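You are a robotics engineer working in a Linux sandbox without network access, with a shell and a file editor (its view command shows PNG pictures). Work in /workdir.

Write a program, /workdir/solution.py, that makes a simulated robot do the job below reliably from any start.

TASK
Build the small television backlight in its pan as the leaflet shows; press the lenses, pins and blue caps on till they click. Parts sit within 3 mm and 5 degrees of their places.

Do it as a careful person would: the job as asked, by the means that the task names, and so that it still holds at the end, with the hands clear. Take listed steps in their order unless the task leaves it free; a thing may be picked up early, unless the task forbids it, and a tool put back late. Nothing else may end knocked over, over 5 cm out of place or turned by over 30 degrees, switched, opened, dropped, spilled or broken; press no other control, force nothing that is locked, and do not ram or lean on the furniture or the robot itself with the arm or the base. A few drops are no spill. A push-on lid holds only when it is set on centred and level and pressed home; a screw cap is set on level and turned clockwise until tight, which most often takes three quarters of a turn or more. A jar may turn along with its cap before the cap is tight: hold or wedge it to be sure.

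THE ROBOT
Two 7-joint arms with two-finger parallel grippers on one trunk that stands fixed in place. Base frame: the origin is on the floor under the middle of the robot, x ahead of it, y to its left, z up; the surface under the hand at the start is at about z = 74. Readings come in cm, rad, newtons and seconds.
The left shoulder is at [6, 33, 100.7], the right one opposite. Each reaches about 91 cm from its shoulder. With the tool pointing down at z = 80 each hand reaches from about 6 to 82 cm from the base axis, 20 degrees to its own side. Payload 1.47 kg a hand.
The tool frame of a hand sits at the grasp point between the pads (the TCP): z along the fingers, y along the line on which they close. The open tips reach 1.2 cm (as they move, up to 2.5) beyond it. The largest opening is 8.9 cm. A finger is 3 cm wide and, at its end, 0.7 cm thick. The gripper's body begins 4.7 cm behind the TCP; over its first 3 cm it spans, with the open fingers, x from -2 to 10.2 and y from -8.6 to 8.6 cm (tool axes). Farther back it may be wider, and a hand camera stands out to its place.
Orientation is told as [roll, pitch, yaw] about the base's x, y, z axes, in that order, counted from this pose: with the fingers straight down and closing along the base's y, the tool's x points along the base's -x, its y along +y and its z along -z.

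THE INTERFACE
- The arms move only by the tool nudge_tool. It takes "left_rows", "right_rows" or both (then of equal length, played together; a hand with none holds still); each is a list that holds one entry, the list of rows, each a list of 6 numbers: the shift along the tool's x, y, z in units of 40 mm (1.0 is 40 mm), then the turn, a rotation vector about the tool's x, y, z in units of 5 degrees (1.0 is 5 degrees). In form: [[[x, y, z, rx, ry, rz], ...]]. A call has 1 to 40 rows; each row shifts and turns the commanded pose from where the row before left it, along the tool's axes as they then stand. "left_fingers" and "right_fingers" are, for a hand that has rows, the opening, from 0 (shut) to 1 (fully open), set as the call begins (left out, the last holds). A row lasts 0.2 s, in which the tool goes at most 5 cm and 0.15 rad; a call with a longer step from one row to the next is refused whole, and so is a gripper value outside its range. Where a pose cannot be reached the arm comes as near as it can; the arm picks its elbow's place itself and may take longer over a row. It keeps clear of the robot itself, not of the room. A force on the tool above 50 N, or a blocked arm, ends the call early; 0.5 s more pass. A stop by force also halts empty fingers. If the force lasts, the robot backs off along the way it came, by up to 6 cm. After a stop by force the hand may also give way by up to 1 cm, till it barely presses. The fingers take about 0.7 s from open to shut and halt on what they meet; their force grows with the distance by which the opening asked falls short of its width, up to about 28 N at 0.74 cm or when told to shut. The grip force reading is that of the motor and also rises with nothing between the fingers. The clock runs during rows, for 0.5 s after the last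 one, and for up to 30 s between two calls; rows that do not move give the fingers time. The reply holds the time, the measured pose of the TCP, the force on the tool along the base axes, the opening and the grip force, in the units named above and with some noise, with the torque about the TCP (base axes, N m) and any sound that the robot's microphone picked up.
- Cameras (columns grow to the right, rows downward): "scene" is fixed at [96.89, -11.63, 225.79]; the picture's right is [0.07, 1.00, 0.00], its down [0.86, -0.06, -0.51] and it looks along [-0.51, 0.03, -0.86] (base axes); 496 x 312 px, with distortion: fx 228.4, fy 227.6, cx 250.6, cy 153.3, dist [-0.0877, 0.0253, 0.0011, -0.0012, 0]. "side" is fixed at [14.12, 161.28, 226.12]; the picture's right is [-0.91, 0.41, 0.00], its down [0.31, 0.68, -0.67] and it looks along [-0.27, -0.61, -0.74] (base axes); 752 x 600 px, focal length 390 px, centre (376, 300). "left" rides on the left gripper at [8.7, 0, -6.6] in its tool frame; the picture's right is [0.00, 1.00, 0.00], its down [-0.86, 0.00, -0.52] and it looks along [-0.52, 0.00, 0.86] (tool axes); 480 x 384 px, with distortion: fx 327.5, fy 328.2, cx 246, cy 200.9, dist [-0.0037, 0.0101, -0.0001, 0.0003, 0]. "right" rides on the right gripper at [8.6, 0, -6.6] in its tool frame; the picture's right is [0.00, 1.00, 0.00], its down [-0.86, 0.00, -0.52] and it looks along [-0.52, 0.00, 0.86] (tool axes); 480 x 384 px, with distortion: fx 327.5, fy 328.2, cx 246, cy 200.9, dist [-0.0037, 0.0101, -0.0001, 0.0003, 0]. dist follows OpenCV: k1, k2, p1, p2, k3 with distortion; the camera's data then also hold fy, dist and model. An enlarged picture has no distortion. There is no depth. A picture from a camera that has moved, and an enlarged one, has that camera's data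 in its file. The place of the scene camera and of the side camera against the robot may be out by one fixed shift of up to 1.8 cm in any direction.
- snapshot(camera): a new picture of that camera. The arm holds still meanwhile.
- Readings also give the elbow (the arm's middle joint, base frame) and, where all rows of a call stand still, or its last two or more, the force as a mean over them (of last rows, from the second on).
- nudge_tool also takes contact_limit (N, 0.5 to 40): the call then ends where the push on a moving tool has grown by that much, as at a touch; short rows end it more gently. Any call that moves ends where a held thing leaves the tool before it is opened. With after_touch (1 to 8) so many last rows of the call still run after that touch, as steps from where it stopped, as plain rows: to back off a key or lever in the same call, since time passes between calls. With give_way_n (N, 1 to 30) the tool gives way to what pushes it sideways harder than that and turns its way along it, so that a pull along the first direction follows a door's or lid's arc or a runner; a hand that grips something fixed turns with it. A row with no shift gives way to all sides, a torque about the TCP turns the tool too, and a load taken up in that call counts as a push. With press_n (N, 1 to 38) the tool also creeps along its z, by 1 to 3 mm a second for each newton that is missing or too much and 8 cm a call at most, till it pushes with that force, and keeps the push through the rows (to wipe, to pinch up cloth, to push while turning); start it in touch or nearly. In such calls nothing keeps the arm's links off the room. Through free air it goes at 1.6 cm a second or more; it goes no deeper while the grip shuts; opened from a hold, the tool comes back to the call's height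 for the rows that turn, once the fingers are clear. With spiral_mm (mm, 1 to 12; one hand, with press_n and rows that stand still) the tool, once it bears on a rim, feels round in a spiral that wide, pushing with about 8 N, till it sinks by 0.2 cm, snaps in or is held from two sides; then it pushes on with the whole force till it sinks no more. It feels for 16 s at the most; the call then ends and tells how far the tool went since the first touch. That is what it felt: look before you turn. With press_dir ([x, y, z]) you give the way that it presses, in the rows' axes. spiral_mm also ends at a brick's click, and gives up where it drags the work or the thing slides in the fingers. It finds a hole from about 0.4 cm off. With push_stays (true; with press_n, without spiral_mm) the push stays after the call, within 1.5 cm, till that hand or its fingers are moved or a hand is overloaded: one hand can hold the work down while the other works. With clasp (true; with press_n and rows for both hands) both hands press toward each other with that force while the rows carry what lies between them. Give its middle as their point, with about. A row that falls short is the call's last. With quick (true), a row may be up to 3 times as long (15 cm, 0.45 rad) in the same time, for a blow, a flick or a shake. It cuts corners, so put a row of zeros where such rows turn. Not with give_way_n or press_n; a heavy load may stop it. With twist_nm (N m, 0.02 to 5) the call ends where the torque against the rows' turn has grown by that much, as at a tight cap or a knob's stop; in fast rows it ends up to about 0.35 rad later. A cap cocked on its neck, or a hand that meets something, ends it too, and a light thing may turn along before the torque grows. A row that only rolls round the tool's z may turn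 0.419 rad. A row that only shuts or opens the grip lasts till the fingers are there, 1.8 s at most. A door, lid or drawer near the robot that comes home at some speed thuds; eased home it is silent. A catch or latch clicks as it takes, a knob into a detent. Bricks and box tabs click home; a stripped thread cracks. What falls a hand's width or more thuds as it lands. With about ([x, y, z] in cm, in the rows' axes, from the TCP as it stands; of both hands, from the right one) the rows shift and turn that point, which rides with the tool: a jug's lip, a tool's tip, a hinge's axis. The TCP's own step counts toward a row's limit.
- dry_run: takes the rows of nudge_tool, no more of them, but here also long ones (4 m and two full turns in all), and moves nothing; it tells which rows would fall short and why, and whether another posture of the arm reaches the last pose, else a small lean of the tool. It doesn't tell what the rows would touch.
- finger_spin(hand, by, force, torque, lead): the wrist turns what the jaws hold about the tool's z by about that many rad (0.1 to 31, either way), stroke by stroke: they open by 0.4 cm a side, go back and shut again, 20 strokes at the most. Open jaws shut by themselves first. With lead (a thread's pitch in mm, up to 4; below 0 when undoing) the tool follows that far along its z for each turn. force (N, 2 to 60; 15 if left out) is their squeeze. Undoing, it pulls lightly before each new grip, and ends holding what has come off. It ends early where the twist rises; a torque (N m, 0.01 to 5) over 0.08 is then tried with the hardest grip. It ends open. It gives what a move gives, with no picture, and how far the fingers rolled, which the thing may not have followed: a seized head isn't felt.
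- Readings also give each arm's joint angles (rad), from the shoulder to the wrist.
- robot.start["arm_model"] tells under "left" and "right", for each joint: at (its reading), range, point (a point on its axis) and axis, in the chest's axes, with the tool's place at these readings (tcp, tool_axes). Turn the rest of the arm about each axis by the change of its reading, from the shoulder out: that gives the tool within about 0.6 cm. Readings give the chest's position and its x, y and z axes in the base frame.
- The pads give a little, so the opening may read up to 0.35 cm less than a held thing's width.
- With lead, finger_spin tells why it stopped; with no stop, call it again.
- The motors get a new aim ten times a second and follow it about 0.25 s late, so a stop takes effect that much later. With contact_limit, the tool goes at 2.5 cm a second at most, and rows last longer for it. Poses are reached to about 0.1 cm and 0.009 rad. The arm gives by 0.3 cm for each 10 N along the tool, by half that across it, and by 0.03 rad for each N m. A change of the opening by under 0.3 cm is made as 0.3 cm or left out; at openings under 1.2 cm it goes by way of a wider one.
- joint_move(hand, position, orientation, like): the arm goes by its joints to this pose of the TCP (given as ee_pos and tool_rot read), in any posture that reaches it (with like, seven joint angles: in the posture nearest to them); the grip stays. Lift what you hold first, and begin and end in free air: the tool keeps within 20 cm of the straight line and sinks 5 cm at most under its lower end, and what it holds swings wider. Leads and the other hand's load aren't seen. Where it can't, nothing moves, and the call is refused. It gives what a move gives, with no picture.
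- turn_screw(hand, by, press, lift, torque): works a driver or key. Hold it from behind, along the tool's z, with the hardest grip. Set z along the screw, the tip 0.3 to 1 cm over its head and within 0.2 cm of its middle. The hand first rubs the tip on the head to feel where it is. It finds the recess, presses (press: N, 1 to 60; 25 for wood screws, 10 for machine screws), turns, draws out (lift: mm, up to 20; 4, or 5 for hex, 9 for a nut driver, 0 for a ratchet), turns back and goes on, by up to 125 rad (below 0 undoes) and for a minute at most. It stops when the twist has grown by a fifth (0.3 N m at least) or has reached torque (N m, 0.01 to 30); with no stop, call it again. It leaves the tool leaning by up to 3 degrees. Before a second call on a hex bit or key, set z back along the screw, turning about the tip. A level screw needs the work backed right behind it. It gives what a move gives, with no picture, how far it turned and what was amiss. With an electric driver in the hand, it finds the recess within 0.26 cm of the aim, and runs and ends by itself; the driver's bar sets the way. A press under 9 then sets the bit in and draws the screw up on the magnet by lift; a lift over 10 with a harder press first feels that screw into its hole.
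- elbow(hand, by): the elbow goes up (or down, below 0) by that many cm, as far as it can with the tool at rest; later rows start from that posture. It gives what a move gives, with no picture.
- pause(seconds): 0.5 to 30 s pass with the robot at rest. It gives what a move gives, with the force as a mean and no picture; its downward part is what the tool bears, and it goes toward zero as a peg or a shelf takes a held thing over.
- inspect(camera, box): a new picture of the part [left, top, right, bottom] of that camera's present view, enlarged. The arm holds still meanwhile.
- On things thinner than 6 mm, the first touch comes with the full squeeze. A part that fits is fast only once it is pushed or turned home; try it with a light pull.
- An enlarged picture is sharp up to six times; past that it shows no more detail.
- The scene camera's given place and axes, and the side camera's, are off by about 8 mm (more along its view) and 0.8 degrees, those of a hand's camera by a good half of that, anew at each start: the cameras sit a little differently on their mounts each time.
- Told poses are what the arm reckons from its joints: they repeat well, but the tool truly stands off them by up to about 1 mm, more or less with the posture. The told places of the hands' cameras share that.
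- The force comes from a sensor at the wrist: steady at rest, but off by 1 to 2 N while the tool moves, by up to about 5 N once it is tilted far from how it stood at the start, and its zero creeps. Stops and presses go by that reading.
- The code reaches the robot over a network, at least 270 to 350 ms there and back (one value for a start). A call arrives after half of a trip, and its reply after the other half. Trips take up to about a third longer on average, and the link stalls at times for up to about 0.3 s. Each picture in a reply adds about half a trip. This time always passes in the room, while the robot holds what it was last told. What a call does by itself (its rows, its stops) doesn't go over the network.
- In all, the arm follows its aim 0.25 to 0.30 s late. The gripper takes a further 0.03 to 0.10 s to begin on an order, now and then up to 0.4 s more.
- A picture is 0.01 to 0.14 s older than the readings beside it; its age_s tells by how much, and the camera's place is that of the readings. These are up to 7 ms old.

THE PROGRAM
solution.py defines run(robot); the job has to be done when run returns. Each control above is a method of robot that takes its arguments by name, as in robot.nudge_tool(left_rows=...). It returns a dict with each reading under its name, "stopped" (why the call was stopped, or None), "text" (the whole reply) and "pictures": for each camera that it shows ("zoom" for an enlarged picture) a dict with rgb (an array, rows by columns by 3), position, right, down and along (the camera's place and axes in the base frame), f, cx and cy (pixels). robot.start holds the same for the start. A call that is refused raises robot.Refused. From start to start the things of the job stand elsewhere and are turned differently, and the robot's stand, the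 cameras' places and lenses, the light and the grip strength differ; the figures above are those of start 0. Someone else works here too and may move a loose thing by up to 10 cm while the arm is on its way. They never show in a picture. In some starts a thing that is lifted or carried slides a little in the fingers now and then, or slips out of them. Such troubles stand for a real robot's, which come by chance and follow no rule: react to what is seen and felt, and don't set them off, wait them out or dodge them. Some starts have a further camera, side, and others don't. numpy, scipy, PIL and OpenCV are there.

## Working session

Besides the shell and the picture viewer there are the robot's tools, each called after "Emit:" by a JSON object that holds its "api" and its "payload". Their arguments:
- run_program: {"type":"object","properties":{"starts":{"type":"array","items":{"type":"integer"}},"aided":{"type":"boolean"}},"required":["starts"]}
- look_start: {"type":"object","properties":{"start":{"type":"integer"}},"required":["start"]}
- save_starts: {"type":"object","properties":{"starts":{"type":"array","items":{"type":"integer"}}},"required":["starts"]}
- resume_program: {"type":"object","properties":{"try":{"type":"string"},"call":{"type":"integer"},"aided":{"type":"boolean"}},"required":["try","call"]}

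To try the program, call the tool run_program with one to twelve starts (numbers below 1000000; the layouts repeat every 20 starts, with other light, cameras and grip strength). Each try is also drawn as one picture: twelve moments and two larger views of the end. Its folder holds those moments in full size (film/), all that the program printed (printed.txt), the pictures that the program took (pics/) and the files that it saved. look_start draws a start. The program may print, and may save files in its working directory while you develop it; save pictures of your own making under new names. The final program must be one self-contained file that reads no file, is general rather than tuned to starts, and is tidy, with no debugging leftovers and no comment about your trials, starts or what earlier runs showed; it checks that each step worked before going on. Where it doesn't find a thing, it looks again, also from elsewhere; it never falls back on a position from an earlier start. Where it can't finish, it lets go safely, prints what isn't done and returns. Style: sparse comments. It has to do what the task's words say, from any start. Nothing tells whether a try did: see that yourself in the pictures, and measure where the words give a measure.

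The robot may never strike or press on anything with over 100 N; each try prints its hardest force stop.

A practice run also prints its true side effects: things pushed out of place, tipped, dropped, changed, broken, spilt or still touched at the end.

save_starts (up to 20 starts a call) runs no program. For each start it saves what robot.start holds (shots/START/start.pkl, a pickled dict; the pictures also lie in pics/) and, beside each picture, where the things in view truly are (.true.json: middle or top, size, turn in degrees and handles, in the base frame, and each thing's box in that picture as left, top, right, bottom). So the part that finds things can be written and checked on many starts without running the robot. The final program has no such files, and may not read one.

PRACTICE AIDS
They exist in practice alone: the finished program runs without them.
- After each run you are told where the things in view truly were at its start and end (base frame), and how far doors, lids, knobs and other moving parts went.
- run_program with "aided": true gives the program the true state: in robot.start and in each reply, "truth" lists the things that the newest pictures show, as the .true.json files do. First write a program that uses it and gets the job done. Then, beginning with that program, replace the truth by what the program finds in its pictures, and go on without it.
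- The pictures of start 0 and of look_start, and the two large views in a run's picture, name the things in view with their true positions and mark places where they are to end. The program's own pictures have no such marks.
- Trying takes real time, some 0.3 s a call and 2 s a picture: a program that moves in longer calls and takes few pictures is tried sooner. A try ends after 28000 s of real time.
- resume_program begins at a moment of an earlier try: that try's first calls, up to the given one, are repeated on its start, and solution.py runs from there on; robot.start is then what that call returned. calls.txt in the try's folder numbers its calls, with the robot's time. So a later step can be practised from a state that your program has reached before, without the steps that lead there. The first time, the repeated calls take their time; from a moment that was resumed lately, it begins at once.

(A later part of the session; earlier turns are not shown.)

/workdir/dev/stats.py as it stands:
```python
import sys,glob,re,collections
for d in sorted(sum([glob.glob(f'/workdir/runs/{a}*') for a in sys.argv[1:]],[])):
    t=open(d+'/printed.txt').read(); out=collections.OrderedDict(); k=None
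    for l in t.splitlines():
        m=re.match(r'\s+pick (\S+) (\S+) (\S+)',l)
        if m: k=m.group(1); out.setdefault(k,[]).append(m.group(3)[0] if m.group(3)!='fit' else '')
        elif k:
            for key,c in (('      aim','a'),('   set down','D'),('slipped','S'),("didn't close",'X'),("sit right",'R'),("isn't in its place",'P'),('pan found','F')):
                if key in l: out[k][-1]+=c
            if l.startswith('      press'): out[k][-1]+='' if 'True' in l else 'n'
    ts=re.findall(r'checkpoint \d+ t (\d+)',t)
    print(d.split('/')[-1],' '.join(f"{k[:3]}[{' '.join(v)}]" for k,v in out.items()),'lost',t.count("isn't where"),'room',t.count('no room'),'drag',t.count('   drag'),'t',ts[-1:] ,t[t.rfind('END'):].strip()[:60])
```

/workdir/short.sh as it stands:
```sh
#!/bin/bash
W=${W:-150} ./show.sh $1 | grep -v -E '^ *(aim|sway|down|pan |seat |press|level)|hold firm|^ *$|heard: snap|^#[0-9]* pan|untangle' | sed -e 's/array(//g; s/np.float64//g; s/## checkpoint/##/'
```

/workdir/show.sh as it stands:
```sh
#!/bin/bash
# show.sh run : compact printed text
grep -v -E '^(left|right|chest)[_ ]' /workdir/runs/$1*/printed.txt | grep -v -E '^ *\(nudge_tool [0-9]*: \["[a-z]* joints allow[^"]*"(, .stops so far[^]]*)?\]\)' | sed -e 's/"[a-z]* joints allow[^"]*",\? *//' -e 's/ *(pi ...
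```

```bash
cd /workdir && cat src/44_job.py; cat dev/p_dev.py
```

```text
HOVER = 3.5
STEPS = (STRIP, LENS, REFLECTOR, PIN, DIFFUSER, FRAME, CAP)
TIME_LIMIT = 3000.0


class Job(Crew):
    def free_seats(self, kind):
        taken = [t.seat.p for t in self.bench.all(kind) if t.seat is not None]
        return [seat for seat in SEATS[kind][0] if all(norm(flat(seat.p - p)) > 1 for p in taken)]

    def plan(self, thing, seats, present=None, heights=None):
        return plan_pick(self.arms, heights or self.bench.heights(thing), thing, self.bench.pan.pose, seats, present)

    def install(self, kind):
        """Fits all the parts of a kind; returns whether they are in."""
        bench = self.bench
        for _ in range(8 + 5 * COUNTS[kind]):
            if not self.free_seats(kind) or max(arm.reply["time"] for arm in self.arms) > TIME_LIMIT:
                break
            if not bench.loose(kind) and not self.search(kind):
                break
            thing = min(bench.loose(kind), key=lambda t: t.tries - 0.5 * t.pose.p[2] + 0.002 * norm(t.pose.p - bench.pan.pose.p))
            if thing.cramped:
                self.attempt(self.make_room, thing)
            self.attempt(self.fit_part, thing)
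            self.checkpoint()  # DEV
        return not self.free_seats(kind)

    def attempt(self, step, thing):
        """Does a step with the thing; after a setback the hands are emptied and a lost part is looked for."""
        try:
            if thing in self.bench.things:
                step(thing)
        except (Setback, self.robot.Refused) as setback:
            print(f"{thing.kind.name}: {setback}")
            thing.tries += 1
            thing.cramped = isinstance(setback, Cramped)
            if isinstance(setback, Lost):
                self.bench.forget(setback.thing)
                self.search(setback.thing.kind, setback.thing.middle)
            elif self.busy and self.busy.load:
                self.attempt(self.put_back, self.busy.load)

    def fit_part(self, thing):
        """Takes the thing and fits it, or sets it down where it can be taken better."""
        kind, bench = thing.kind, self.bench
        arm = self.pick(thing, self.free_seats(kind))
        self.feel(arm)
        for again in range(4 * (arm.grasp.use != "turn")):
            choice = plan_seat(arm, bench.heights(thing), bench.pan.pose, kind, arm.hold, arm.width, self.free_seats(kind))
            if not choice:
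                break
            target = self.sight(arm, *choice[1:])
            if self.push_home(arm, target):
                return self.leave(arm, choice[1] @ lying(0, 0, 0, choice[2]))
            if again and kind in (LENS, CAP) and arm.at(arm.hold.p)[2] < target.p[2] + 0.45:
                return self.tamp(arm, target, choice[1])
            arm.rise(2.0, 0.5)
            self.feel(arm)
            if kind is FRAME:
                self.find_pan(arm)
        self.set_down(arm)

    def move_aside(self, thing, spared=()):
        arm = self.pick(thing, [])
        self.feel(arm)
        self.set_down(arm, spared)

    def make_room(self, thing):
        """Drags the thing out of its corner, or else moves away a loose part that is in the way."""
        bench, seats = self.bench, self.free_seats(thing.kind)
        thing.cramped = False
        if self.plan(thing, seats):
            return
        drag = (thing.kind is STRIP or thing.kind.round) and plan_drag(self.arms, bench, thing, seats)
        if not drag or drag[0] > 40:
            for other in self.neighbours(thing):
                if self.plan(thing, seats, heights=bench.heights(thing, other)) and self.plan(other, []):
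                    return self.move_aside(other, [thing])
        if drag:
            self.drag(thing, *drag[1:])

    def neighbours(self, thing):
        """The loose parts near the thing on which it doesn't rest, the nearest first."""
        bench, under = self.bench, thing.pose(thing.kind.underside)
        apart = lambda other: np.linalg.norm(other.pose(other.kind.underside) - thing.middle, axis=1).min()
        near = [t for kind in (STRIP, LENS, PIN, CAP, FRAME, REFLECTOR) for t in bench.loose(kind) if t is not thing and apart(t) < 8]
        rises = {t: Heights(bench.level, [t]).at(under) for t in near}
        bears = lambda t: np.mean((rises[t] > bench.table) & (np.abs(rises[t] - under[:, 2]) < 0.3)) > 0.02
        return sorted([t for t in near if not bears(t)], key=apart)

    def drag(self, thing, steps, arm, tool, width):
        print("   drag", thing.kind.name, arm.side, tool.p, attitude(tool.R), steps[-1](thing.middle), round(steps[-1].yaw))  # DEV
        self.travel(arm, tool.shifted(HOVER * UP), width)
        arm.lower(HOVER - 0.8, 0.5, 4.0) or arm.lower(1.4, 0.09, 2.0)
        arm.press(4.0, 4)
        arm.press(4.0, 1, [step @ arm.goal for step in steps])
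        arm.rise(HOVER, 0.7)
        thing.pose = steps[int(0.93 * len(steps))] @ thing.pose

    def clear_rim(self):
        """Moves the caps that the diffuser and the frame would put out of reach."""
        bench = self.bench
        while bench.missing(CAP) > 0 and self.search(CAP):
            pass
        for _ in range(3):
            for cap in bench.loose(CAP):
                later = Heights(bench.ground, [t for t in bench.things if t is not cap and t.kind not in (DIFFUSER, FRAME)] + self.covers())
                beyond = np.abs(bench.pan.pose.inv()(cap.middle)[:2]) - (11.3, 7.3)
                if beyond.max() < 2.5 or not self.plan(cap, [], heights=later):
                    self.attempt(self.move_aside, cap)

    def covers(self):
        return [Thing(kind, self.bench.pan.pose @ SEATS[kind][0][0]) for kind in (DIFFUSER, FRAME)]

    def examine(self, arm, thing, hover, width):
        """Looks at the thing on the way to the hover pose and from it."""
        kind, poses = thing.kind, [hover]
        if not thing.views and (kind.round or kind is STRIP):
            aside = unit(flat(hover.R[:, 1])) * np.sign(hover.R[:, 1] @ (arm.shoulder - hover.p))
            back = 0.12 * max(attitude(hover.R)[1] - 20, 0) * unit(flat(hover.R[:, 0]))
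            poses.insert(0, hover.shifted(5.5 * aside + 2 * UP - back))
        heights = self.bench.heights()
        for pose in poses:
            self.travel(arm, pose.shifted(max(0.0, 0.8 - arm.clearance(heights, pose, width, width)) * UP), width)
            thing.views = thing.views[-2:] + [arm.picture(thing.pose(kind.hull), 1.3)]
        found = remeasure(thing, self.bench.heights(thing), 0.1 * (self.bench.failures(kind, thing.middle) == 1))
        if found is None:
            raise Lost(thing, "it isn't where it was seen")
        thing.pose, thing.measured = found, True

    def approach(self, thing, seats):
        """Looks closely at the thing till it is clear how to take it; returns the arm and the grasp."""
        plan, thing.views = self.plan(thing, seats), []
        for _ in range(4):
            if plan:
                arm, tool, width = plan[1], thing.pose @ plan[2].pose, plan[2].wide
            else:
                arm, width = self.nearest(thing.middle), 4.0
                tool = by_corner(thing.middle + 2 * UP, aim(arm.bearing(thing.middle), 42), 42, width)
            self.examine(arm, thing, tool.shifted(HOVER * UP), width)
            plan = self.plan(thing, seats, (arm, tool))
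            if not plan:
                raise Cramped("there is no room for the fingers")
            step = tool.inv() @ thing.pose @ plan[2].pose
            if plan[1] is arm and norm(step.p) < 3.2 and norm(rotvec_of(step.R)) < 0.45:
                break
        print("   pick", thing.kind.name, plan[1].side, plan[2].use, round(plan[0], 1), (thing.pose @ plan[2].pose).p.round(1), attitude((thing.pose @ plan[2].pose).R).round())  # DEV
        return plan[1:]

    def pick(self, thing, seats):
        """Takes the thing; returns the arm that has it."""
        arm, grasp = self.approach(thing, seats)
        tool, tips = thing.pose @ grasp.pose, vec(0, 0, 2.5)
        thing.missed.append(tool)
        self.travel(arm, tool.shifted(HOVER * UP), grasp.wide)
        short = lambda: arm.at(tips)[2] - tool(tips)[2]
        touched = arm.lower(HOVER - 0.7, 0.5, 4.0)
        if not touched:
            arm.settle(tool.shifted(0.7 * UP), tips[None], 0.12)
            touched = arm.lower(short() + 0.15 * grasp.thin, 0.09, 2.0)
            if not touched and short() > 0.06:
                touched = arm.lower(short(), 0.06, 2.0)
            if grasp.thin and touched:
                arm.play([arm.goal.shifted(0.25 * arm.down)])
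            elif grasp.thin:
                arm.rise(0.15)
        if short() < grasp.give + 0.25:
            if touched:
                arm.grip(grasp.width - 0.1)
            arm.grip(0)
        print("      short %.2f %s width %.2f" % (short(), touched, arm.width), arm.force)  # DEV
        if abs(arm.width - grasp.width) > 0.45 + 0.5 * (grasp.use == "shift") * (arm.width > grasp.width) or arm.asked:
            arm.grip(max(grasp.wide, arm.width + 0.4))
            arm.rise(HOVER)
            if thing.pose.score < 0.62 and thing.kind.round and len(thing.missed) > 1:
                thing.measured = False
                raise Lost(thing, "the fingers don't find it")
            raise Setback("the fingers didn't close on it")
        arm.take(thing, grasp)
        if thing.kind is STRIP:
            self.draw_out(arm)
        arm.rise(2.0, 0.5)
        return arm

    def draw_out(self, arm):
        """Draws the gripped strip out from under whatever lies on it."""
        heights = self.bench.heights(arm.load)
        gap = lambda shift: arm.clearance(heights, arm.at.shifted(shift), arm.width, arm.width)
        for way in ways_out(heights, arm.load)[1]:
            if min(gap(way / 2), gap(way)) > min(gap(0), 0) - 0.1:
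                print("      draw out", way)  # DEV
                return arm.move(arm.goal.shifted(0.3 * UP), arm.goal.shifted(way + 0.3 * UP), step=0.4, contact_limit=10.0)

    def feel(self, arm, points=()):
        """Looks at how the load sits in the fingers; returns the view, which also shows the points."""
        arm.check_load()
        kind = arm.load.kind
        view = arm.picture(np.vstack([(arm.at @ arm.hold)(kind.hull), *points]), 0.9)
        arm.hold = measure_hold(view, kind, arm.hold)
        return view

    def sight(self, arm, seat, yaw):
        """Looks at the held part beside its seat; returns the pose in which it is to end."""
        kind, bench = arm.load.kind, self.bench
        for second in (False, True):
            target = bench.pan.pose @ seat @ lying(0, 0, 0, yaw)
            self.travel(arm, lookout(arm, target))
            close = self.feel(arm, [target(kind.hull)])
            view = arm.picture() if kind.round or kind is STRIP else close
            for v in (view, close):
                shroud(v, kind, arm.at @ arm.hold)
            pan = measure_pan([view], bench, 0.0 if kind is FRAME else 1.0)
            print("      pan %.2f" % pan.score, pan.p - bench.pan.pose.p, round(pan.yaw - bench.pan.pose.yaw, 2), round(angle(pan.axis, UP), 2))  # DEV
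            near = norm(pan.p - bench.pan.pose.p) < 0.4
            if pan.score > (0.4 if second else 0.6 if near else 0.7):
                bench.move_pan(pan)
                break
            if not second:
                self.find_pan(arm)
        target = measure_seat(close, bench, kind, bench.pan.pose @ seat) @ lying(0, 0, 0, yaw)
        bench.move_pan(lying(*bench.pan.pose.p[:2], bench.table, bench.pan.pose.yaw))
        now = arm.goal.R @ arm.hold.R
        return Pose(target.p, upright(now[:, 2]).T @ now if kind.round else rot_z(target.yaw))

    def find_pan(self, arm):
        bench = self.bench
        built = Kind(PAN.name, landmarks(bench), [PAN.hull], RIM)
        views = []
        for distance, aside in ((28, 0), (34, 7)):
            self.cross(arm, arm.facing(bench.pan.pose.p + aside * EY, 0, 28, distance, -8))
            views.append(arm.picture())
            if arm.load:
                shroud(views[-1], arm.load.kind, arm.at @ arm.hold)
        others = [t.pose.p for t in bench.things if t.kind in (BOARD, REST, BLOCK)]
        for pose in find_large(views, built, bench.table, others):
            print("      pan found %.2f" % pose.score, pose.p - bench.pan.pose.p, pose.yaw)  # DEV
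            if pose.score > 0.62 and norm(pose.p - bench.pan.pose.p) < 12:
                bench.move_pan(lying(*pose.p[:2], bench.table, bench.pan.pose.yaw + wrap(pose.yaw - bench.pan.pose.yaw, 180)))

    def push_home(self, arm, target):
        """Lowers the held part onto its seat; returns whether it got there."""
        kind = arm.load.kind
        entry, drop = SEATS[kind][1:3]
        above = target.shifted((entry + 0.3) * UP) @ arm.hold.inv()
        arm.move(above.shifted(1.0 * UP), above, step=1.0)
        arm.settle(above, arm.hold(kind.hull), 0.06 if kind.round else 0.09)
        arm.check_load()
        print("      aim", attitude(above.R).round(), arm.at(arm.hold.p) - above(arm.hold.p), np.degrees(rotvec_of(arm.at.R @ above.R.T)))  # DEV
        height = lambda: arm.at(arm.hold.p)[2] - target.p[2]
        arm.clicked = False
        if kind.round:
            arm.lower(height() + 0.2, 0.1, 3.0)
            print("      down", round(height(), 2))  # DEV
            for astray in (height() > {LENS: 0.45, PIN: 0.38, CAP: 0.75}[kind], True):
                if not arm.clicked:
                    if astray:
                        arm.circle(0.22)
                        print("      circled", round(height(), 2))  # DEV
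                    arm.click()
                    print("      press", arm.clicked, arm.at(arm.hold.p) - target.p)  # DEV
            return arm.clicked
        if kind is not REFLECTOR:
            arm.lower(0.85, 0.04, 5.0, 0.1)
            print("      sway", round(height(), 2), arm.force)  # DEV
        arm.lower(height() + 0.2, 0.12, 4.0)
        print("      down", round(height(), 2), arm.force)  # DEV
        if kind is STRIP and height() > drop + 0.2:
            arm.circle(0.22)
            arm.lower(height() + 0.2, 0.12, 4.0)
            print("      circled", round(height(), 2), arm.force)  # DEV
        return height() < drop + 0.2

    def tamp(self, arm, target, seat):
        """Lets go of a part that is on its seat, and presses it home from above with the shut fingertips."""
        thing = arm.load
        arm.release(SEATS[thing.kind][3])
        arm.rise(HOVER, 0.7)
        thing.pose = target
        az, tilt, _ = attitude(arm.goal.R)
        tool = by_corner(target.p + rot_z(az) @ vec(-0.15, 0, thing.kind.hull[:, 2].max()), aim(az, max(tilt, 8)), 8, 0.0)
        arm.move(tool.shifted(2.0 * UP), step=1.0, width=0)
        arm.move(tool.shifted(0.9 * UP), step=0.5)
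        arm.settle(tool.shifted(0.9 * UP), vec(0, 0, 2.5)[None], 0.1)
        arm.lower(1.2, 0.1, 3.0)
        arm.click()
        print("      tamp", arm.clicked, arm.at.p - tool.p)  # DEV
        arm.rise(HOVER, 0.7)
        if not arm.clicked:
            raise Setback("it doesn't click")
        thing.seat = seat

    def leave(self, arm, seat):
        """Lets the part go and checks that it sits in its seat."""
        thing, kind, bench = arm.load, arm.load.kind, self.bench
        arm.release(SEATS[kind][3])
        arm.rise(HOVER)
        thing.pose = bench.pan.pose @ seat
        if not kind.round:
            if kind is not STRIP:
                self.cross(arm, arm.facing(thing.pose.p, 0, 28, 26, -3))
            view = arm.picture(thing.pose(kind.hull), 3.5)
            found = fit([view], kind.shape, thing.pose, (0.3, 0.3, 0.1, 1, 1, 1.5), (0.8, 0.4, 0.2, 0.1))
            shroud(view, kind, found)
            pan = measure_pan([view], bench)
            pan = pan if pan.score > 0.6 and kind in (STRIP, REFLECTOR) else bench.pan.pose
            misses = (pan.inv() @ found)(kind.hull[::2]) - seat(kind.hull[::2])
            print("      seated %.2f pan %.2f" % (found.score, getattr(pan, "score", 0)), misses.round(2).tolist())  # DEV
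            if found.score < 0.4:
                raise Lost(thing, "it isn't in its place")
            if np.abs(misses[:, :2]).max() > 0.45:
                thing.pose = found
                raise Setback("it doesn't sit right")
            if kind in (DIFFUSER, FRAME):
                bench.move_pan(lying(*found.p[:2], bench.table, found.yaw - seat.yaw))
        thing.seat = seat

    def set_down(self, arm, spared=()):
        bench = self.bench
        tool = plan_rest(arm, self.nearest(bench.pan.pose.p), bench, [*spared, *self.covers()])
        print("   set down", tool.p, attitude(tool.R), angle((tool @ arm.hold).axis, UP))  # DEV
        self.travel(arm, tool.shifted(2.0 * UP))
        arm.load.missed = []
        self.let_go(arm, 2.0)

    def put_back(self, thing):
        arm = self.busy
        back = self.cross(arm, arm.origin.shifted(2.0 * UP), margin=3.0)
        self.let_go(arm, 2.0 if back else arm.at.p[2] - self.bench.table)

    def let_go(self, arm, depth):
        """Lowers the load till it rests, and leaves it there."""
        arm.lower(depth - 0.5, 0.4, 4.0) or arm.lower(1.0, 0.06, 1.5)
        arm.load.pose = arm.at @ arm.hold
        arm.release(1.0)
        arm.rise(HOVER, 0.7)

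    def build(self):
        """Does the steps in their order; returns the kinds that are not all in."""
        self.survey()
        for k, kind in enumerate(STEPS):
            if kind is DIFFUSER:
                self.clear_rim()
            if not self.bench.all(PAN) or not self.install(kind):
                return STEPS[k:]
        return ()


def run(robot):
    job = Job(robot)
    undone = job.build()
    job.park()
    print("Not done: " + ", ".join(kind.name for kind in undone) if undone else "The backlight is built.")
import pickle, os, time, traceback
np.set_printoptions(precision=2, suppress=True, linewidth=200)
PATIENCE, MINUTES = 9, 60
KINDS = {k.name: k for k in list(COUNTS) + [BLOCK]}


class Proxy:
    def __init__(self, robot):
        self._r, self.n, self.start, self.Refused, self.k, self.cams = robot, 0, robot.start, robot.Refused, 0, []

    def __getattr__(self, name):
        def call(**kw):
            self.n += 1
            self.t0 = self.__dict__.get("t0", time.time())
            if time.time() - self.t0 > 60 * MINUTES or self.n > self.__dict__.get("n0", 0) + 1400:
                raise SystemError("dev time cap")
            r = getattr(self._r, name)(**kw)
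            if name in ("snapshot", "inspect"):
                self.k += 1
                self.truth = r.get("truth")
                print(f"         (pic {self.k} call {self.n})")
            else:
                more = [l for l in r["text"].splitlines() if not l.startswith(("left_", "right_", "chest ", "time:", "stops so far")) and "joints allow" not in l and "changed by as much" not in l and l.strip()]
                if more:
                    print(f"         ({name} {self.n}: {more})"[:400])
            return r
        return call


P2 = lambda p: None if p is None else (p.p, p.R)
Q2 = lambda t: None if t is None else Pose(*t)


def checkpoint(self):
    b = self.bench
    if any(a.load for a in self.arms):
        return
    state = dict(n=self.robot.n, things=[(t.kind.name, P2(t.pose), P2(t.seat), t.tries, [P2(m) for m in t.missed]) for t in b.things],
                 maps=(b.table, b.bare, b.covered, b.ground.astype(np.float16)), busy=self.busy and self.busy.side, start=self.start0,
                 arms=[(P2(a.fix), P2(a.goal), P2(a.at), a.width, a.asked, a.joints) for a in self.arms])
    import gzip
    pickle.dump(state, gzip.open(f"state_{self.robot.n}.pkl", "wb", 1))
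    self.idle = getattr(self, "idle", 0) + 1 if getattr(self, "done", -1) == sum(t.seat is not None for t in b.things) else 0
    self.done = sum(t.seat is not None for t in b.things)
    if self.idle >= PATIENCE:
        raise SystemError("dev abort")
    print(f"## checkpoint {self.robot.n} t {max(a.reply.get('time', 0) for a in self.arms):.0f} done {self.done}")


Job.checkpoint = checkpoint
_picture = Arm.picture


def picture(self, *a, **k):
    v = _picture(self, *a, **k)
    v.k = self.robot.k
    self.robot.cams.append((self.robot.k, self.side, P2(v.pose), P2(v.tool), v.f, v.c, v.dist, self.width))
    pickle.dump(self.robot.cams, open("cams.pkl", "wb"))
    return v


Arm.picture = picture
_remeasure, MEASURED, JOB = remeasure, [], []
NAMES = dict(lens="round lens", pin="support pin", cap="blue push cap", strip="strip")


def true_near(kind, p):
    truth = [t for t in JOB[0].robot.__dict__.get("truth") or [] if NAMES.get(kind.name, kind.name) in t["name"] and "centre" in t]
    t = min(truth, key=lambda t: norm(np.array(t["centre"]) - p), default=None)
    return t and (t["centre"], t.get("tilt"), t.get("yaw"))


def remeasure(thing, heights, *more):
    found, t = _remeasure(thing, heights, *more), true_near(thing.kind, thing.middle)
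    MEASURED.append((thing.kind.name, [v.k for v in thing.views], P2(thing.pose), P2(found), t,
                     [(o.kind.name, P2(o.pose)) for o in JOB[0].bench.things if o is not thing]))
    pickle.dump(MEASURED, open("measured.pkl", "wb"))
    if t and (found is None or norm(found(thing.kind.middle) - t[0]) > 0.25 or abs(angle(found.axis, UP) - t[1]) > 12):
        print("      TRUE", t)
    return found


_search = Crew.search


def search(self, kind, about=None):
    ok = _search(self, kind, about)
    if ok and self.robot.__dict__.get("truth"):
        t = self.bench.all(kind)[-1]
        true = true_near(kind, t.middle)
        if not true or norm(t.middle - true[0]) > 0.7:
            print("      TRUE?", true, about is not None and true_near(kind, about))
    return ok


Crew.search = search
_play, DROPS = Arm.play, {}


def play(self, poses, width=None, rest=0, **options):
    poses = list(poses)
    rng = DROPS.setdefault("rng", np.random.default_rng(int(1e4 * abs(self.shoulder.sum() + self.mount.p.sum())) + self.robot.n))
    if self.load and len(poses) > 5 and not options and DROPS.get(self.load.kind.name, 0) > 0 and rng.random() < DROPS.get("p", 0.4):
        DROPS[self.load.kind.name] -= 1
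        _play(self, poses[:rng.integers(len(poses) // 2, len(poses) + 1)])
        print("   DEV DROP at", self.at(self.hold.p))
        _play(self, [], width=self.width + 1.2, rest=3)
        _play(self, [], width=0, rest=3)
        self.dropped = True
        return False
    return _play(self, poses, width, rest, **options)


Arm.play = play


def restore(robot, path):
    import gzip
    s = pickle.load(gzip.open(path, "rb"))
    robot.start, robot.n, robot.n0 = s["start"], s["n"], s["n"]
    job = Job(robot)
    b = job.bench
    b.table, b.bare, b.covered, ground = s["maps"]
    b.level[:] = b.table
    b.ground = np.where(ground > b.table + 0.2, ground, b.table).astype(np.float32)
    for name, pose, seat, tries, missed in s["things"]:
        t = Thing(KINDS[name], Q2(pose))
        t.seat, t.tries, t.missed = Q2(seat), tries, [Q2(m) for m in missed]
        b.things.append(t)
    for a, (fix, goal, at, a.width, a.asked, a.joints) in zip(job.arms, s["arms"]):
        a.fix, a.goal, a.at, a.calibrated = Q2(fix), Q2(goal), Q2(at), True
        if a.side == s["busy"]:
            job.busy = a
    job.start0 = s["start"]
    return job


def run(robot):
    robot = Proxy(robot)
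    if RESUME:
        job = restore(robot, RESUME)
        JOB.append(job)
    else:
        job = Job(robot)
        JOB.append(job)
        job.start0 = {k: v for k, v in robot.start.items() if k != "truth"}
        job.start0["pictures"] = {k: robot.start["pictures"][k] for k in ("left", "right")}
        job.survey()
        print([(t.kind.name, t.pose.p.round(1).tolist()) for t in job.bench.things if t.kind in (STRIP, PIN, CAP)], {k.name: job.bench.missing(k) for k in COUNTS if job.bench.missing(k)})
        job.checkpoint()
    try:
        for kind in STEPS:
            if kind.name in ONLY or not ONLY:
                if kind is DIFFUSER and job.free_seats(kind):
                    job.clear_rim()
                if not job.install(kind):
                    break
        job.park()
    except SystemError as e:
        print(e)
    except Exception:
        print(traceback.format_exc())
    print("\n" * 3 + " " * 2600 + "END", {k.name: len(job.free_seats(k)) for k in STEPS if job.free_seats(k)})
```

```bash
cd /workdir && cat src/24_parts.py src/25_heights.py src/28_bench.py
```

```text
FLOOR, BED, SOCKET, RIM, POST_TOP = 0.3, 0.55, 0.8, 2.7, 4.7
BEDS = (-6.4, 0.0, 6.4)
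LEDS = [(u, v) for u in BEDS for v in (-2.7, 2.7)]
PEGS = [(u, v) for u in BEDS for v in (-4.5, 4.5)]
SOCKETS = [(-3.2, 0.0), (3.2, 0.0)]
POSTS = [(u, v) for u in (-10.6, 10.6) for v in (-6.6, 6.6)]
STANDS = [(u, v) for u in (-10.0, -6.0, -2.0) for v in (-2.5, 2.5)]


def slab(a, b, z, x=0.0, y=0.0):
    """Points that cover a level oblong."""
    u, v = np.meshgrid(np.linspace(-a, a, int(a / 0.035) + 2), np.linspace(-b, b, int(b / 0.035) + 2))
    return np.c_[u.ravel() + x, v.ravel() + y, np.zeros(u.size) + z]


@functools.lru_cache(None)
def disc(r, z, x=0.0, y=0.0):
    points = slab(r, r, z)
    return points[np.hypot(points[:, 0], points[:, 1]) <= r] + (x, y, 0)


def border(a, b, width, z):
    points = slab(a, b, z)
    return points[(np.abs(points[:, 0]) >= a - width) | (np.abs(points[:, 1]) >= b - width)]


def spun(profile):
    heights = np.arange(profile[0][1], profile[-1][1] + 0.01, 0.06)
    radii = np.interp(heights, [z + 1e-4 * k for k, (_, z) in enumerate(profile)], [r for r, _ in profile])
    return np.vstack([disc(r + 0.02, z) for r, z in zip(radii, heights)])


def walls(corners, low, high):
    """The outline that upright walls show; what they bound lies to the left of the way round the corners."""
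    rows = []
    for a, b in zip(corners, corners[1:] + corners[:1]):
        out = unit(np.cross(vec(*b, 0) - vec(*a, 0), UP))
        rows += [line((*a, high), (*b, high), 0, -out), line((*a, low), (*b, low), 0, out)]
    return np.vstack(rows)


class Kind:
    """A kind of thing: its edges, points that cover it, and the height at which it is searched for."""

    def __init__(self, name, shape, solid, level=0.0, period=180):
        self.name, self.shape, self.solid, self.level, self.period = name, shape, np.vstack(solid), level, period
        self.hull = box_points(self.solid.min(0) * vec(1, 1, 0) + min(0, self.solid[:, 2].min()) * UP, self.solid.max(0), 99)
        self.middle = self.hull.mean(0)
        self.round = isinstance(shape, Revolved)
        rows = shape.rows[:, :3]
        self.underside = rows if self.round else np.vstack([rows, self.solid[::max(7, len(self.solid) // 300)]]) * vec(1, 1, 0)


def round_kind(name, profile, plain=False):
    return Kind(name, Revolved(profile, plain), [spun(profile)], profile[-1][1] / 2)


def reflector_solid():
    points = slab(9.87, 5.87, 0)
    inside = np.minimum(9.87 - np.abs(points[:, 0]), 5.87 - np.abs(points[:, 1]))
    points[:, 2] = np.clip(2.0 - 2.05 * inside, 0.1, 1.78)
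    return points


def diffuser_outline():
    half = [(-10.3, -7.12), (10.3, -7.12), (10.3, -6.3), (11.12, -6.3), (11.12, -1.22), (13.32, -1.22),
            (13.32, 1.22), (11.12, 1.22), (11.12, 6.3), (10.3, 6.3)]
    return half + [(-x, -y) for x, y in half]


RIM_EDGES = np.vstack([loop(oblong(11.27, 7.27), RIM - 0.01), loop(oblong(10.01, 6.01), RIM - 0.01, -1)])
BED_EDGES = np.vstack([loop(oblong(0.51, 5.0, u), BED - 0.01) for u in BEDS]
                      + [ring(u, v, SOCKET, 0.21, -1, 8) for u, v in SOCKETS])
PAN = Kind("pan", Shape(RIM_EDGES, BED_EDGES),
           [slab(10, 6, FLOOR), border(11.3, 7.3, 1.3, RIM)] + [slab(0.5, 5.0, BED, u) for u in BEDS]
           + [disc(0.6, SOCKET, *p) for p in SOCKETS] + [disc(0.18, 1.1, *p) for p in PEGS]
           + [disc(0.27, POST_TOP, *p) for p in POSTS], RIM)
STRIP = Kind("strip", Shape(loop(oblong(5.096, 0.896), 0.16, step=0.25),
                            *[ring(u, 0, 0.16, 0.23, -1, 8) for u in (-4.5, 4.5)],
                            *[ring(u, 0, 0.17, 0.21, 0, 8) for u in (-1.2, 1.2)],
                            *[ring(u, 0, 0.2, 0.245, 0, 8) for u in (-2.7, 2.7)]),
             [slab(5.1, 0.9, 0.16), disc(0.25, 0.3, -2.7), disc(0.25, 0.3, 2.7)], 0.8)
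REFLECTOR = Kind("reflector", Shape(loop(oblong(9.87, 5.87), 1.77),
                                    *[ring(u, v, 0.11, 1.01, 0, 20) for u, v in LEDS],
                                    *[ring(u, v, 0.11, 0.35, -1, 8) for u, v in PEGS],
                                    *[ring(u, v, 0.11, 0.31, -1, 8) for u, v in SOCKETS]),
                 [reflector_solid()], 1.77)
DIFFUSER = Kind("diffuser", Shape(loop(diffuser_outline(), 0.15, step=0.25)),
                [slab(11.1, 6.3, 0.2), slab(10.3, 7.1, 0.2), slab(13.3, 1.2, 0.2)], 2.15)
BLOCK = Kind("block under the diffuser", DIFFUSER.shape, [slab(9.5, 5.5, 0.0)])
FRAME = Kind("frame", Shape(walls(oblong(11.4, 7.4), 0.01, 0.88), walls(oblong(9.8, 5.8)[::-1], 0.01, 0.88),
                            *[ring(u, v, 0.88, 0.3, -1, 10) for u, v in POSTS]), [border(11.4, 7.4, 1.6, 0.9)], 0.87)
BOARD = Kind("peg board", Shape(loop(oblong(12.46, 4.97), 0.78), *[ring(2.0, v, 1.1, 0.65, -1, 12) for v in (-2.5, 2.5)],
                                *[ring(u, v, 0.96, 0.2, -1, 5) for u in (6.0, 10.0) for v in (-2.5, 2.5)]),
             [slab(12.5, 5, 0.8)] + [disc(0.65, 1.4, *p) for p in STANDS + [(2.0, -2.5), (2.0, 2.5)]]
             + [disc(0.2, 1.5, u, v) for u in (6.0, 10.0) for v in (-2.5, 2.5)], 0.8, 360)
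REST = Kind("strip rest", Shape(loop(oblong(7.96, 4.96), 0.72), *[loop(oblong(7.46, 0.36, 0, v), 1.52) for v in (-4.0, 4.0)]),
            [slab(8, 5, 0.8)] + [slab(7.5, 0.37, 1.6, 0, v) for v in (-4.0, 4.0)], 0.8)
LENS_PROFILE = [(0.88, 0.0), (0.88, 0.6), (0.72, 0.79)]
LENS = Kind("lens", Clear(LENS_PROFILE, [(0.88, 0.6, 0), (0.88, 0.0, 0), (0.38, 0.03, 1), (0.29, 0.23, 1)],
                          [(0.88, 0.6, 0), (0.88, 0.0, 0), (0.48, 0.85, 1), (0.32, 0.1, 1)]), [spun(LENS_PROFILE)], 0.4)
CAP = round_kind("cap", [(0.65, 0.0), (0.65, 1.08), (0.54, 1.19)], plain=True)
PIN_PROFILE = [(0.096, -0.48), (0.2, -0.33), (0.2, 0.0), (0.7, 0.0), (0.7, 0.13), (0.42, 0.13), (0.42, 1.07),
               (0.39, 1.07), (0.07, 1.72)]
PIN, PIN_HEAD, PIN_FOOT = [round_kind("pin", part) for part in (PIN_PROFILE, PIN_PROFILE[3:], PIN_PROFILE[:5])]
STRIP_ON_ANY_GROUND = Shape(STRIP.shape.rows * vec(1, 1, 1, 1, 1, 1, 0, 1, 1, 1))


def exposed(kind, rot):
    """What shows of a part: an upright pin hangs in a gap by its flange."""
    if kind is PIN and abs(rot[2, 2]) > 0.97:
        return PIN_HEAD if rot[2, 2] > 0 else PIN_FOOT
    return kind
AREA = (vec(30.0, -82.0), vec(100.0, 56.0))
CELL = 0.1


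def grid(step, z):
    x, y = np.meshgrid(*[a + step * np.arange(round((b - a) / step)) for a, b in zip(*AREA)], indexing="ij")
    return np.stack([x, y, np.full_like(x, z)], -1)


def cells(points):
    last = np.round((AREA[1] - AREA[0]) / CELL) - 1
    k = np.clip(np.round((np.asarray(points)[..., :2] - AREA[0]) / CELL), 0, last).astype(int)
    return k[..., 0], k[..., 1]


def swell(field, radius):
    return cv2.dilate(field, cv2.getStructuringElement(cv2.MORPH_ELLIPSE, (2 * int(round(radius / CELL)) + 1,) * 2))


class Thing:
    def __init__(self, kind, pose):
        self.kind, self.pose = kind, pose
        self.seat = None
        self.views, self.missed, self.tries = [], [], 0
        self.measured = self.cramped = False

    @property
    def middle(self):
        return self.pose(self.kind.middle)


class Heights:
    """How high things stand over each spot of the bench."""

    def __init__(self, ground, things):
        self.z = ground.copy()
        for thing in things:
            points = thing.pose(thing.kind.solid)
            tops = np.maximum(points[:, 2], ground[cells(points)] + 0.08)
            np.maximum.at(self.z, cells(points), tops.astype(np.float32))
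        self.close, self.wide = swell(self.z, 0.1), swell(self.z, 0.7)

    def at(self, points):
        return self.z[cells(points)]

    def gap(self, points, wide=False):
        return float(np.min(points[:, 2] - (self.wide if wide else self.close)[cells(points)]))

    def shade(self, view, table):
        """The pixels of a view that show something standing on the bench."""
        h, w = view.rgb.shape[:2]
        rays = view.rays(np.stack(np.meshgrid(np.arange(0.5, w, 2), np.arange(0.5, h, 2)), -1))
        mask = np.zeros(rays.shape[:2], bool)
        for z in table + vec(0.04, 0.7, 1.2, 1.7, 2.15, 2.65, 3.7, 4.6):
            mask |= self.close[cells(view.pose.p + rays * (z - view.pose.p[2]) / np.minimum(rays[..., 2:], -1e-3))] >= z
        return cv2.resize(cv2.dilate(mask.astype(np.uint8), np.ones((2, 2), np.uint8)), (w, h)) > 0
COUNTS = {PAN: 1, BOARD: 1, REST: 1, DIFFUSER: 1, FRAME: 1, REFLECTOR: 1, STRIP: 3, LENS: 6, PIN: 2, CAP: 4}


class Bench:
    """What is known of the work top and of the things on it."""

    def __init__(self, table):
        self.table = table
        self.things, self.doubtful = [], []
        self.bare, self.covered = np.zeros((2,) + grid(CELL, 0).shape[:2], np.uint8)
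        self.level = np.full(self.bare.shape, table, np.float32)
        self.ground = self.level

    def all(self, kind):
        return [t for t in self.things if t.kind is kind]

    def loose(self, kind):
        return [t for t in self.all(kind) if t.seat is None]

    def missing(self, kind):
        return COUNTS[kind] - len(self.all(kind))

    @property
    def pan(self):
        return self.all(PAN)[0]

    def move_pan(self, pose):
        self.pan.pose = pose
        for thing in self.things:
            if thing.seat is not None:
                thing.pose = pose @ thing.seat

    def heights(self, *without):
        return Heights(self.ground, [t for t in self.things if t not in without])

    @property
    def known(self):
        return self.bare | swell(self.covered, 1.2)

    @property
    def top(self):
        """Where there is bench to bear a thing."""
        return self.bare | (1 - swell(1 - swell(self.bare | self.covered, 1.0), 1.0)) & self.known

    def chart(self, views):
        """Takes whatever is neither bare bench nor a known thing, and lies behind the front edge, as an obstacle."""
        self.bare |= bare_bench(views, self.table)
        self.covered |= Heights(self.level, self.things).z > self.table
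        known = self.known
        strange = (1 - known) & np.maximum.accumulate(known, axis=0)
        strange = swell(1 - swell(1 - strange, 1.3), 1.3)
        depth = cv2.distanceTransform(strange, cv2.DIST_L2, 3) * CELL
        self.ground = self.level + strange * np.minimum(1.5 + 2.5 * depth, 12.0)

    def add(self, kind, poses):
        for pose in sorted(poses, key=lambda p: -p.score):
            thing = Thing(kind, pose)
            others = [t.middle for t in self.things if t.kind is kind or t.kind.round and kind.round]
            if kind is STRIP:
                others += [t.pose((u, 0, 0)) for t in self.all(kind) if t.seat is not None
                           and abs(wrap(t.pose.yaw - pose.yaw, 180)) < 10 for u in np.arange(-6.0, 6.1)]
            if self.missing(kind) > 0 and all(norm(flat(thing.middle - p)) > 0.9 for p in others):
                self.things.append(thing)
                if kind is DIFFUSER and pose.p[2] > self.table + 1 and not self.all(BLOCK):
                    self.things.append(Thing(BLOCK, pose))

    def forget(self, thing):
        """Gives up a thing that isn't at its place; what shows there counts for less from now on."""
        self.things.remove(thing)
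        if not thing.measured:
            self.doubtful.append((thing.kind, thing.middle))

    def failures(self, kind, point):
        return sum(k is kind and norm(flat(point - p)) < 1.5 for k, p in self.doubtful)

    def find(self, views, kind, thorough=False, about=None):
        """Adds the things of a kind that the views show; thorough also looks on and under other things."""
        if self.missing(kind) <= 0:
            return
        if kind.round:
            if kind is LENS and self.all(BOARD):
                self.add(kind, find_on_stands(views, self.all(BOARD)[0].pose))
            found = self.find_round(views, kind, True, about) if self.missing(kind) > 0 else []
            if thorough and sum(pose.score > 0.68 for pose in found) < self.missing(kind):
                found += self.find_round(views, kind, False, about)
            self.add(kind, found)
        elif kind is STRIP:
            self.add(kind, find_strips(views, self.table))
            if self.missing(kind) > 0:
                self.add(kind, find_covered_strips(views, self.table, self.heights()))
        else:
            taken = [t.pose.p for t in self.things if COUNTS.get(t.kind) == 1 and not (thorough and t.kind is PAN)]
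            self.add(kind, find_large(views, kind, self.table, [] if thorough else taken))

    def find_round(self, views, kind, shaded, about):
        heights = Heights(self.level, self.things)
        placed = [t.middle for t in self.things if t.kind.round and (t.kind is kind or t.kind is not LENS or t.seat is None)]
        known, strange = self.known, self.ground > self.level
        apart = lambda pose: 0.0 if about is None else norm(flat(pose.p - about))

        def likely(guess):
            round_it = cells(guess(ring(0, 0, 0, 1.6)[:, :3]))
            return known[round_it].mean() > 0.4 and strange[round_it].mean() < 0.2 and all(norm(flat(guess.p - p)) > 0.9 for p in placed)

        guesses = filter(likely, round_guesses(views, kind, heights, self.table, shaded))
        found = list(filter(likely, faint_lenses(views, heights, self.table))) if kind is LENS and not shaded else []
        for guess in sorted(guesses, key=lambda g: -g.score / (8 + apart(g)))[:10 if shaded else 20]:
            near = [guess.view] + [v for v in showing(views, kind, guess, 3) if v is not guess.view][:2]
            pose = fit_round(near, kind, guess.p, guess.p[2] - 0.6)
            pose.score -= 0.1 * (np.ptp(heights.at(pose(kind.middle) + disc(0.4, 0.0))) > 0.7)
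            found.append(pose)
        for pose in found:
            pose.score -= 0.1 * self.failures(kind, pose(kind.middle)) + 0.005 * apart(pose)
        return [pose for pose in found if pose.score + 0.005 * apart(pose) > 0.5]
```

```bash
cd /workdir && sed -i "s/'      press'/'      press '/" dev/stats.py; python3 dev/stats.py 025; ./short.sh 025_start82 | head -90
```

```text
025_start80 str[S a DS a a] len[S a S S a a sD sD sD sD sD sD sD sD] lost 0 room 1 drag 0 t ['748'] END {'lens': 3, 'reflector': 1, 'pin': 2, 'diffuser': 1, 'fr
025_start82 str[a S S a] lost 1 room 8 drag 7 t ['398'] END {'strip': 1, 'lens': 6, 'reflector': 1, 'pin': 2, 'diffu
025_start83 str[S S a S a] fra[D] lost 9 room 1 drag 0 t ['643'] END {'strip': 1, 'lens': 6, 'reflector': 1, 'pin': 2, 'diffu
025_start84 str[a S S aD a a] len[D S S a a S sD sD sD sD sD sD sD sD] lost 1 room 1 drag 1 t ['799'] END {'lens': 4, 'reflector': 1, 'pin': 2, 'diffuser': 1, 'fr
025_start87 str[S a a a] len[S a a a S S sD sD sD sD sD sD a sD sD sD sD sD sD sD sD sD] lost 1 room 0 drag 0 t ['995'] END {'lens': 2, 'reflector': 1, 'pin': 2, 'diffuser': 1, 'fr
025_start88 str[D a S S a a] len[a a a a S S] lost 3 room 5 drag 3 t ['726'] END {'lens': 2, 'reflector': 1, 'pin': 2, 'diffuser': 1, 'fr
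025_start89 str[S a X X S X S] lost 3 room 1 drag 0 t ['480'] END {'strip': 2, 'lens': 6, 'reflector': 1, 'pin': 2, 'diffu
025_start90 str[a a S a] len[a a S a a S sD sD sD sD sD sD sD sD] lost 0 room 0 drag 0 t ['708'] END {'lens': 2, 'reflector': 1, 'pin': 2, 'diffuser': 1, 'fr
025_start92 str[a a S a] len[S S a a S a sD sD sD sD sD sD sD sD sD] lost 0 room 0 drag 0 t ['738'] END {'lens': 3, 'reflector': 1, 'pin': 2, 'diffuser': 1, 'fr
025_start96 str[D a a X S X X] lost 0 room 5 drag 0 t ['336'] END {'strip': 1, 'lens': 6, 'reflector': 1, 'pin': 2, 'diffu
#1 #2 #3 #4 #5 #6 #7 #8 #9 #10 [('strip', [53.3, -35.1, 74.6]), ('strip', [54.3, -15.0, 74.9]), ('strip', [80.1, -9.0, 74.1]), ('pin', [47.7, 1.2, 74.
## 23 t 43 done 0
#11 #12 strip .89 2 [ 54.32 -15.04 74.8 ] 2.38
 pick strip left fit 4.4 [ 53.7 -14.1 77.6] [-58. 29. .]
 short .16 True width 1.80 [-1.4 .9 4. ]
 draw out [-.47 .77 . ]
#16 seated .74 pan .93 [[-.0, .06, -.23], [-.0, .07, -.25], [.05, .05, -.01], [.05, .06, -.03]]
## 50 t 108 done 1
#17 #18 strip .9 2 [ 53.28 -35.21 74.57] 6.70
 pick strip right fit 1.5 [ 51.8 -35.2 77.5] [ 1. 15. -.]
 short .01 False width 1.80 [ .3 -.9 .3]
 (nudge_tool 64: ['stopped in row 8 (right hand): the held thing left the tool; the commanded pose is now the measured one'])
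 DEV DROP at [ 58.85 -27.82 79.98]
strip: it slipped out of the fingers
#20 #21 #22 search strip [([ 55.6, -31.9, 74.4]), (.87))]
## 72 t 144 done 1
#23 #24 strip .86 2 [ 55.55 -31.94 74.5 ] 5.28
 pick strip right fit 1.6 [ 54. -32. 77.4] [ 1. 17. 1.]
 short -.06 False width 1.80 [-.1 -.5 .2]
 DEV DROP at [ 66.97 -16.64 80.46]
strip: it slipped out of the fingers
#26 #27 #28 search strip [([ 66.6, -16.9, 76.8]), (.81))]
## 92 t 177 done 1
#29 #30 strip .83 2 [ 66.56 -16.97 76.68] .88
 pick strip right fit 2.5 [ 65.9 -17.3 79.4] [25. 22. .]
 short .31 True width 1.76 [-.8 . 4.6]
#34 seated .68 pan .90 [[.02, .03, -.05], [.02, .02, -.04], [-.02, .03, -.3], [-.02, .03, -.29]]
## 114 t 215 done 2
#35 #36 strip .91 2 [80.04 -9.02 74.01] 1.55
strip: there is no room for the fingers
## 118 t 220 done 2
 drag strip right [80.58 -8.84 76.99] [17.96 20. . ] [79.87 -6.52 74.15] 0
#37 #38 strip .92 2 [79.99 -7.06 73.97] 1.52
strip: there is no room for the fingers
## 129 t 244 done 2
 drag strip right [80.6 -8.06 76.99] [19.34 20. -. ] [79.82 -4.56 74.15] 0
#39 #40 strip .89 2 [80.02 -5.09 73.97] 3.12
strip: there is no room for the fingers
## 140 t 268 done 2
 drag strip right [80.63 -6.08 76.99] [20.67 20. . ] [78.92 -7.33 74.15] 0
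#41 #42 strip .91 2 [79.22 -6.81 74.02] 2.48
strip: there is no room for the fingers
## 152 t 294 done 2
 drag strip right [79.76 -6.62 76.99] [19.69 20. . ] [79.06 -4.31 74.15] 0
#43 #44 strip .9 2 [79.3 -4.88 73.96] 1.59
strip: there is no room for the fingers
## 165 t 319 done 2
 drag strip right [79.82 -4.68 76.99] [21. 20. .] [79.46 -7.37 74.15] 0
#45 #46 strip .87 2 [79.56 -6.6 74.05] 2.90
strip: there is no room for the fingers
## 178 t 343 done 2
 drag strip right [80.11 -6.4 76.99] [19.75 20. -. ] [79.42 -4.1 74.15] 0
#47 #48 strip .6 0 [79.67 -5.19 73.98] 2.27
 TRUE ([79.6, -4.8, 74.2], 0, -176.0)
strip: it isn't where it was seen
#49 #50 #51 search strip [([79.7, -4.7, 74.2]), (.81))]
## 198 t 390 done 2
#52 #53 strip .9 2 [79.64 -4.73 74.03] 1.75
strip: there is no room for the fingers
## 202 t 398 done 2
 drag strip right [80.17 -4.53 76.99] [21.01 20. -. ] [79.8 -7.23 74.15] 0
#54 #55 strip .62 1 [79.85 -6.26 73.8 ] 3.45
strip: there is no room for the fingers
dev abort
 END {'strip': 1, 'lens': 6, 'reflector': 1, 'pin': 2, 'diffuser': 1, 'frame': 1, 'cap': 4}
```

```bash
cd /workdir && python3 dev/rv.py 025_start82 3 1 35 36 49 50 52 53 && cat dev/rv.py | head -40; python3 dev/stats.py 0*_start62 0*_start22 0*start42 2>/dev/null | cut -c1-200; ls runs | tail -40
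```

```text
# helpers to replay a run's pictures: V=load('015'); V[k] is the View of picture k
import sys,glob,pickle,json,gzip; sys.path.insert(0,'/workdir/dev')
from shapefit import *
def load(run):
    d=glob.glob(f'/workdir/runs/{run}*')[0]
    fs=[f for f in sorted(glob.glob(d+'/pics/*.png'),key=lambda f:int(f.split('/')[-1].split('_')[0])) if '/000_' not in f]
    class L(dict):
        def __missing__(s,k):
            _,side,pose,tool,f,c,dist,width=[c for c in cams if c[0]==k][0][:8]
            last=[c for c in cams if c[1]==side][-1]; P=Pose(*tool)@Pose(*last[3]).inv()@Pose(*last[2]); pose=(P.p,P.R); R=pose[1]
            v=View(dict(rgb=cv2.imread(fs[k-1-skip])[...,::-1],f=f[0],fy=f[1],cx=c[0]+.5,cy=c[1]+.5,dist=dist,position=pose[0],right=R[:,0],down=R[:,1],along=R[:,2]))
            v.tool=Pose(*tool); v.width=width; v.side=side
            for low,high in hand_boxes(width)[:8]: v.cover(v.tool(box_points(low-.02,high+.02,9.0)))
            s[k]=v; return v
    cams=pickle.load(open(d+'/cams.pkl','rb')); skip=cams[-1][0]-len(fs)
    o=L(); o.dir=d; o.n=cams[-1][0]; return o
def sheet(run,ks,cols=3,scale=1.0,out='/workdir/out/m.png'):
    V=load(run); ims=[]
    for k in ks:
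        im=cv2.resize(V[k].rgb,None,fx=scale,fy=scale,interpolation=cv2.INTER_AREA if scale<1 else cv2.INTER_CUBIC); cv2.putText(im,str(k),(4,16),0,.55,(255,0,0),2); ims.append(im)
    save(out,ims,cols)
if __name__=='__main__':
    a=sys.argv; ks=[]
    for t in a[4:]: ks+=list(range(int(t.split('-')[0]),int(t.split('-')[-1])+1))
    sheet(a[1],ks,int(a[2]),float(a[3]))
010_start22  lost 0 room 0 drag 0 t [] 
021_start62 str[a X a X X X] lost 3 room 2 drag 1 t ['322'] END {'strip': 1, 'lens': 6, 'reflector': 1, 'pin': 2, 'diffu
020_start25
020_start32
020_start35
020_start37
021_start60
021_start61
021_start62
021_start63
021_start64
021_start65
021_start66
021_start67
022_start68
022_start69
022_start70
022_start71
022_start72
022_start73
022_start74
022_start75
022_start76
022_start77
022_start78
022_start79
023_start72
024_start21
024_start25
024_start26
024_start32
024_start37
025_start80
025_start82
025_start83
025_start84
025_start87
025_start88
025_start89
025_start90
025_start92
025_start96
```

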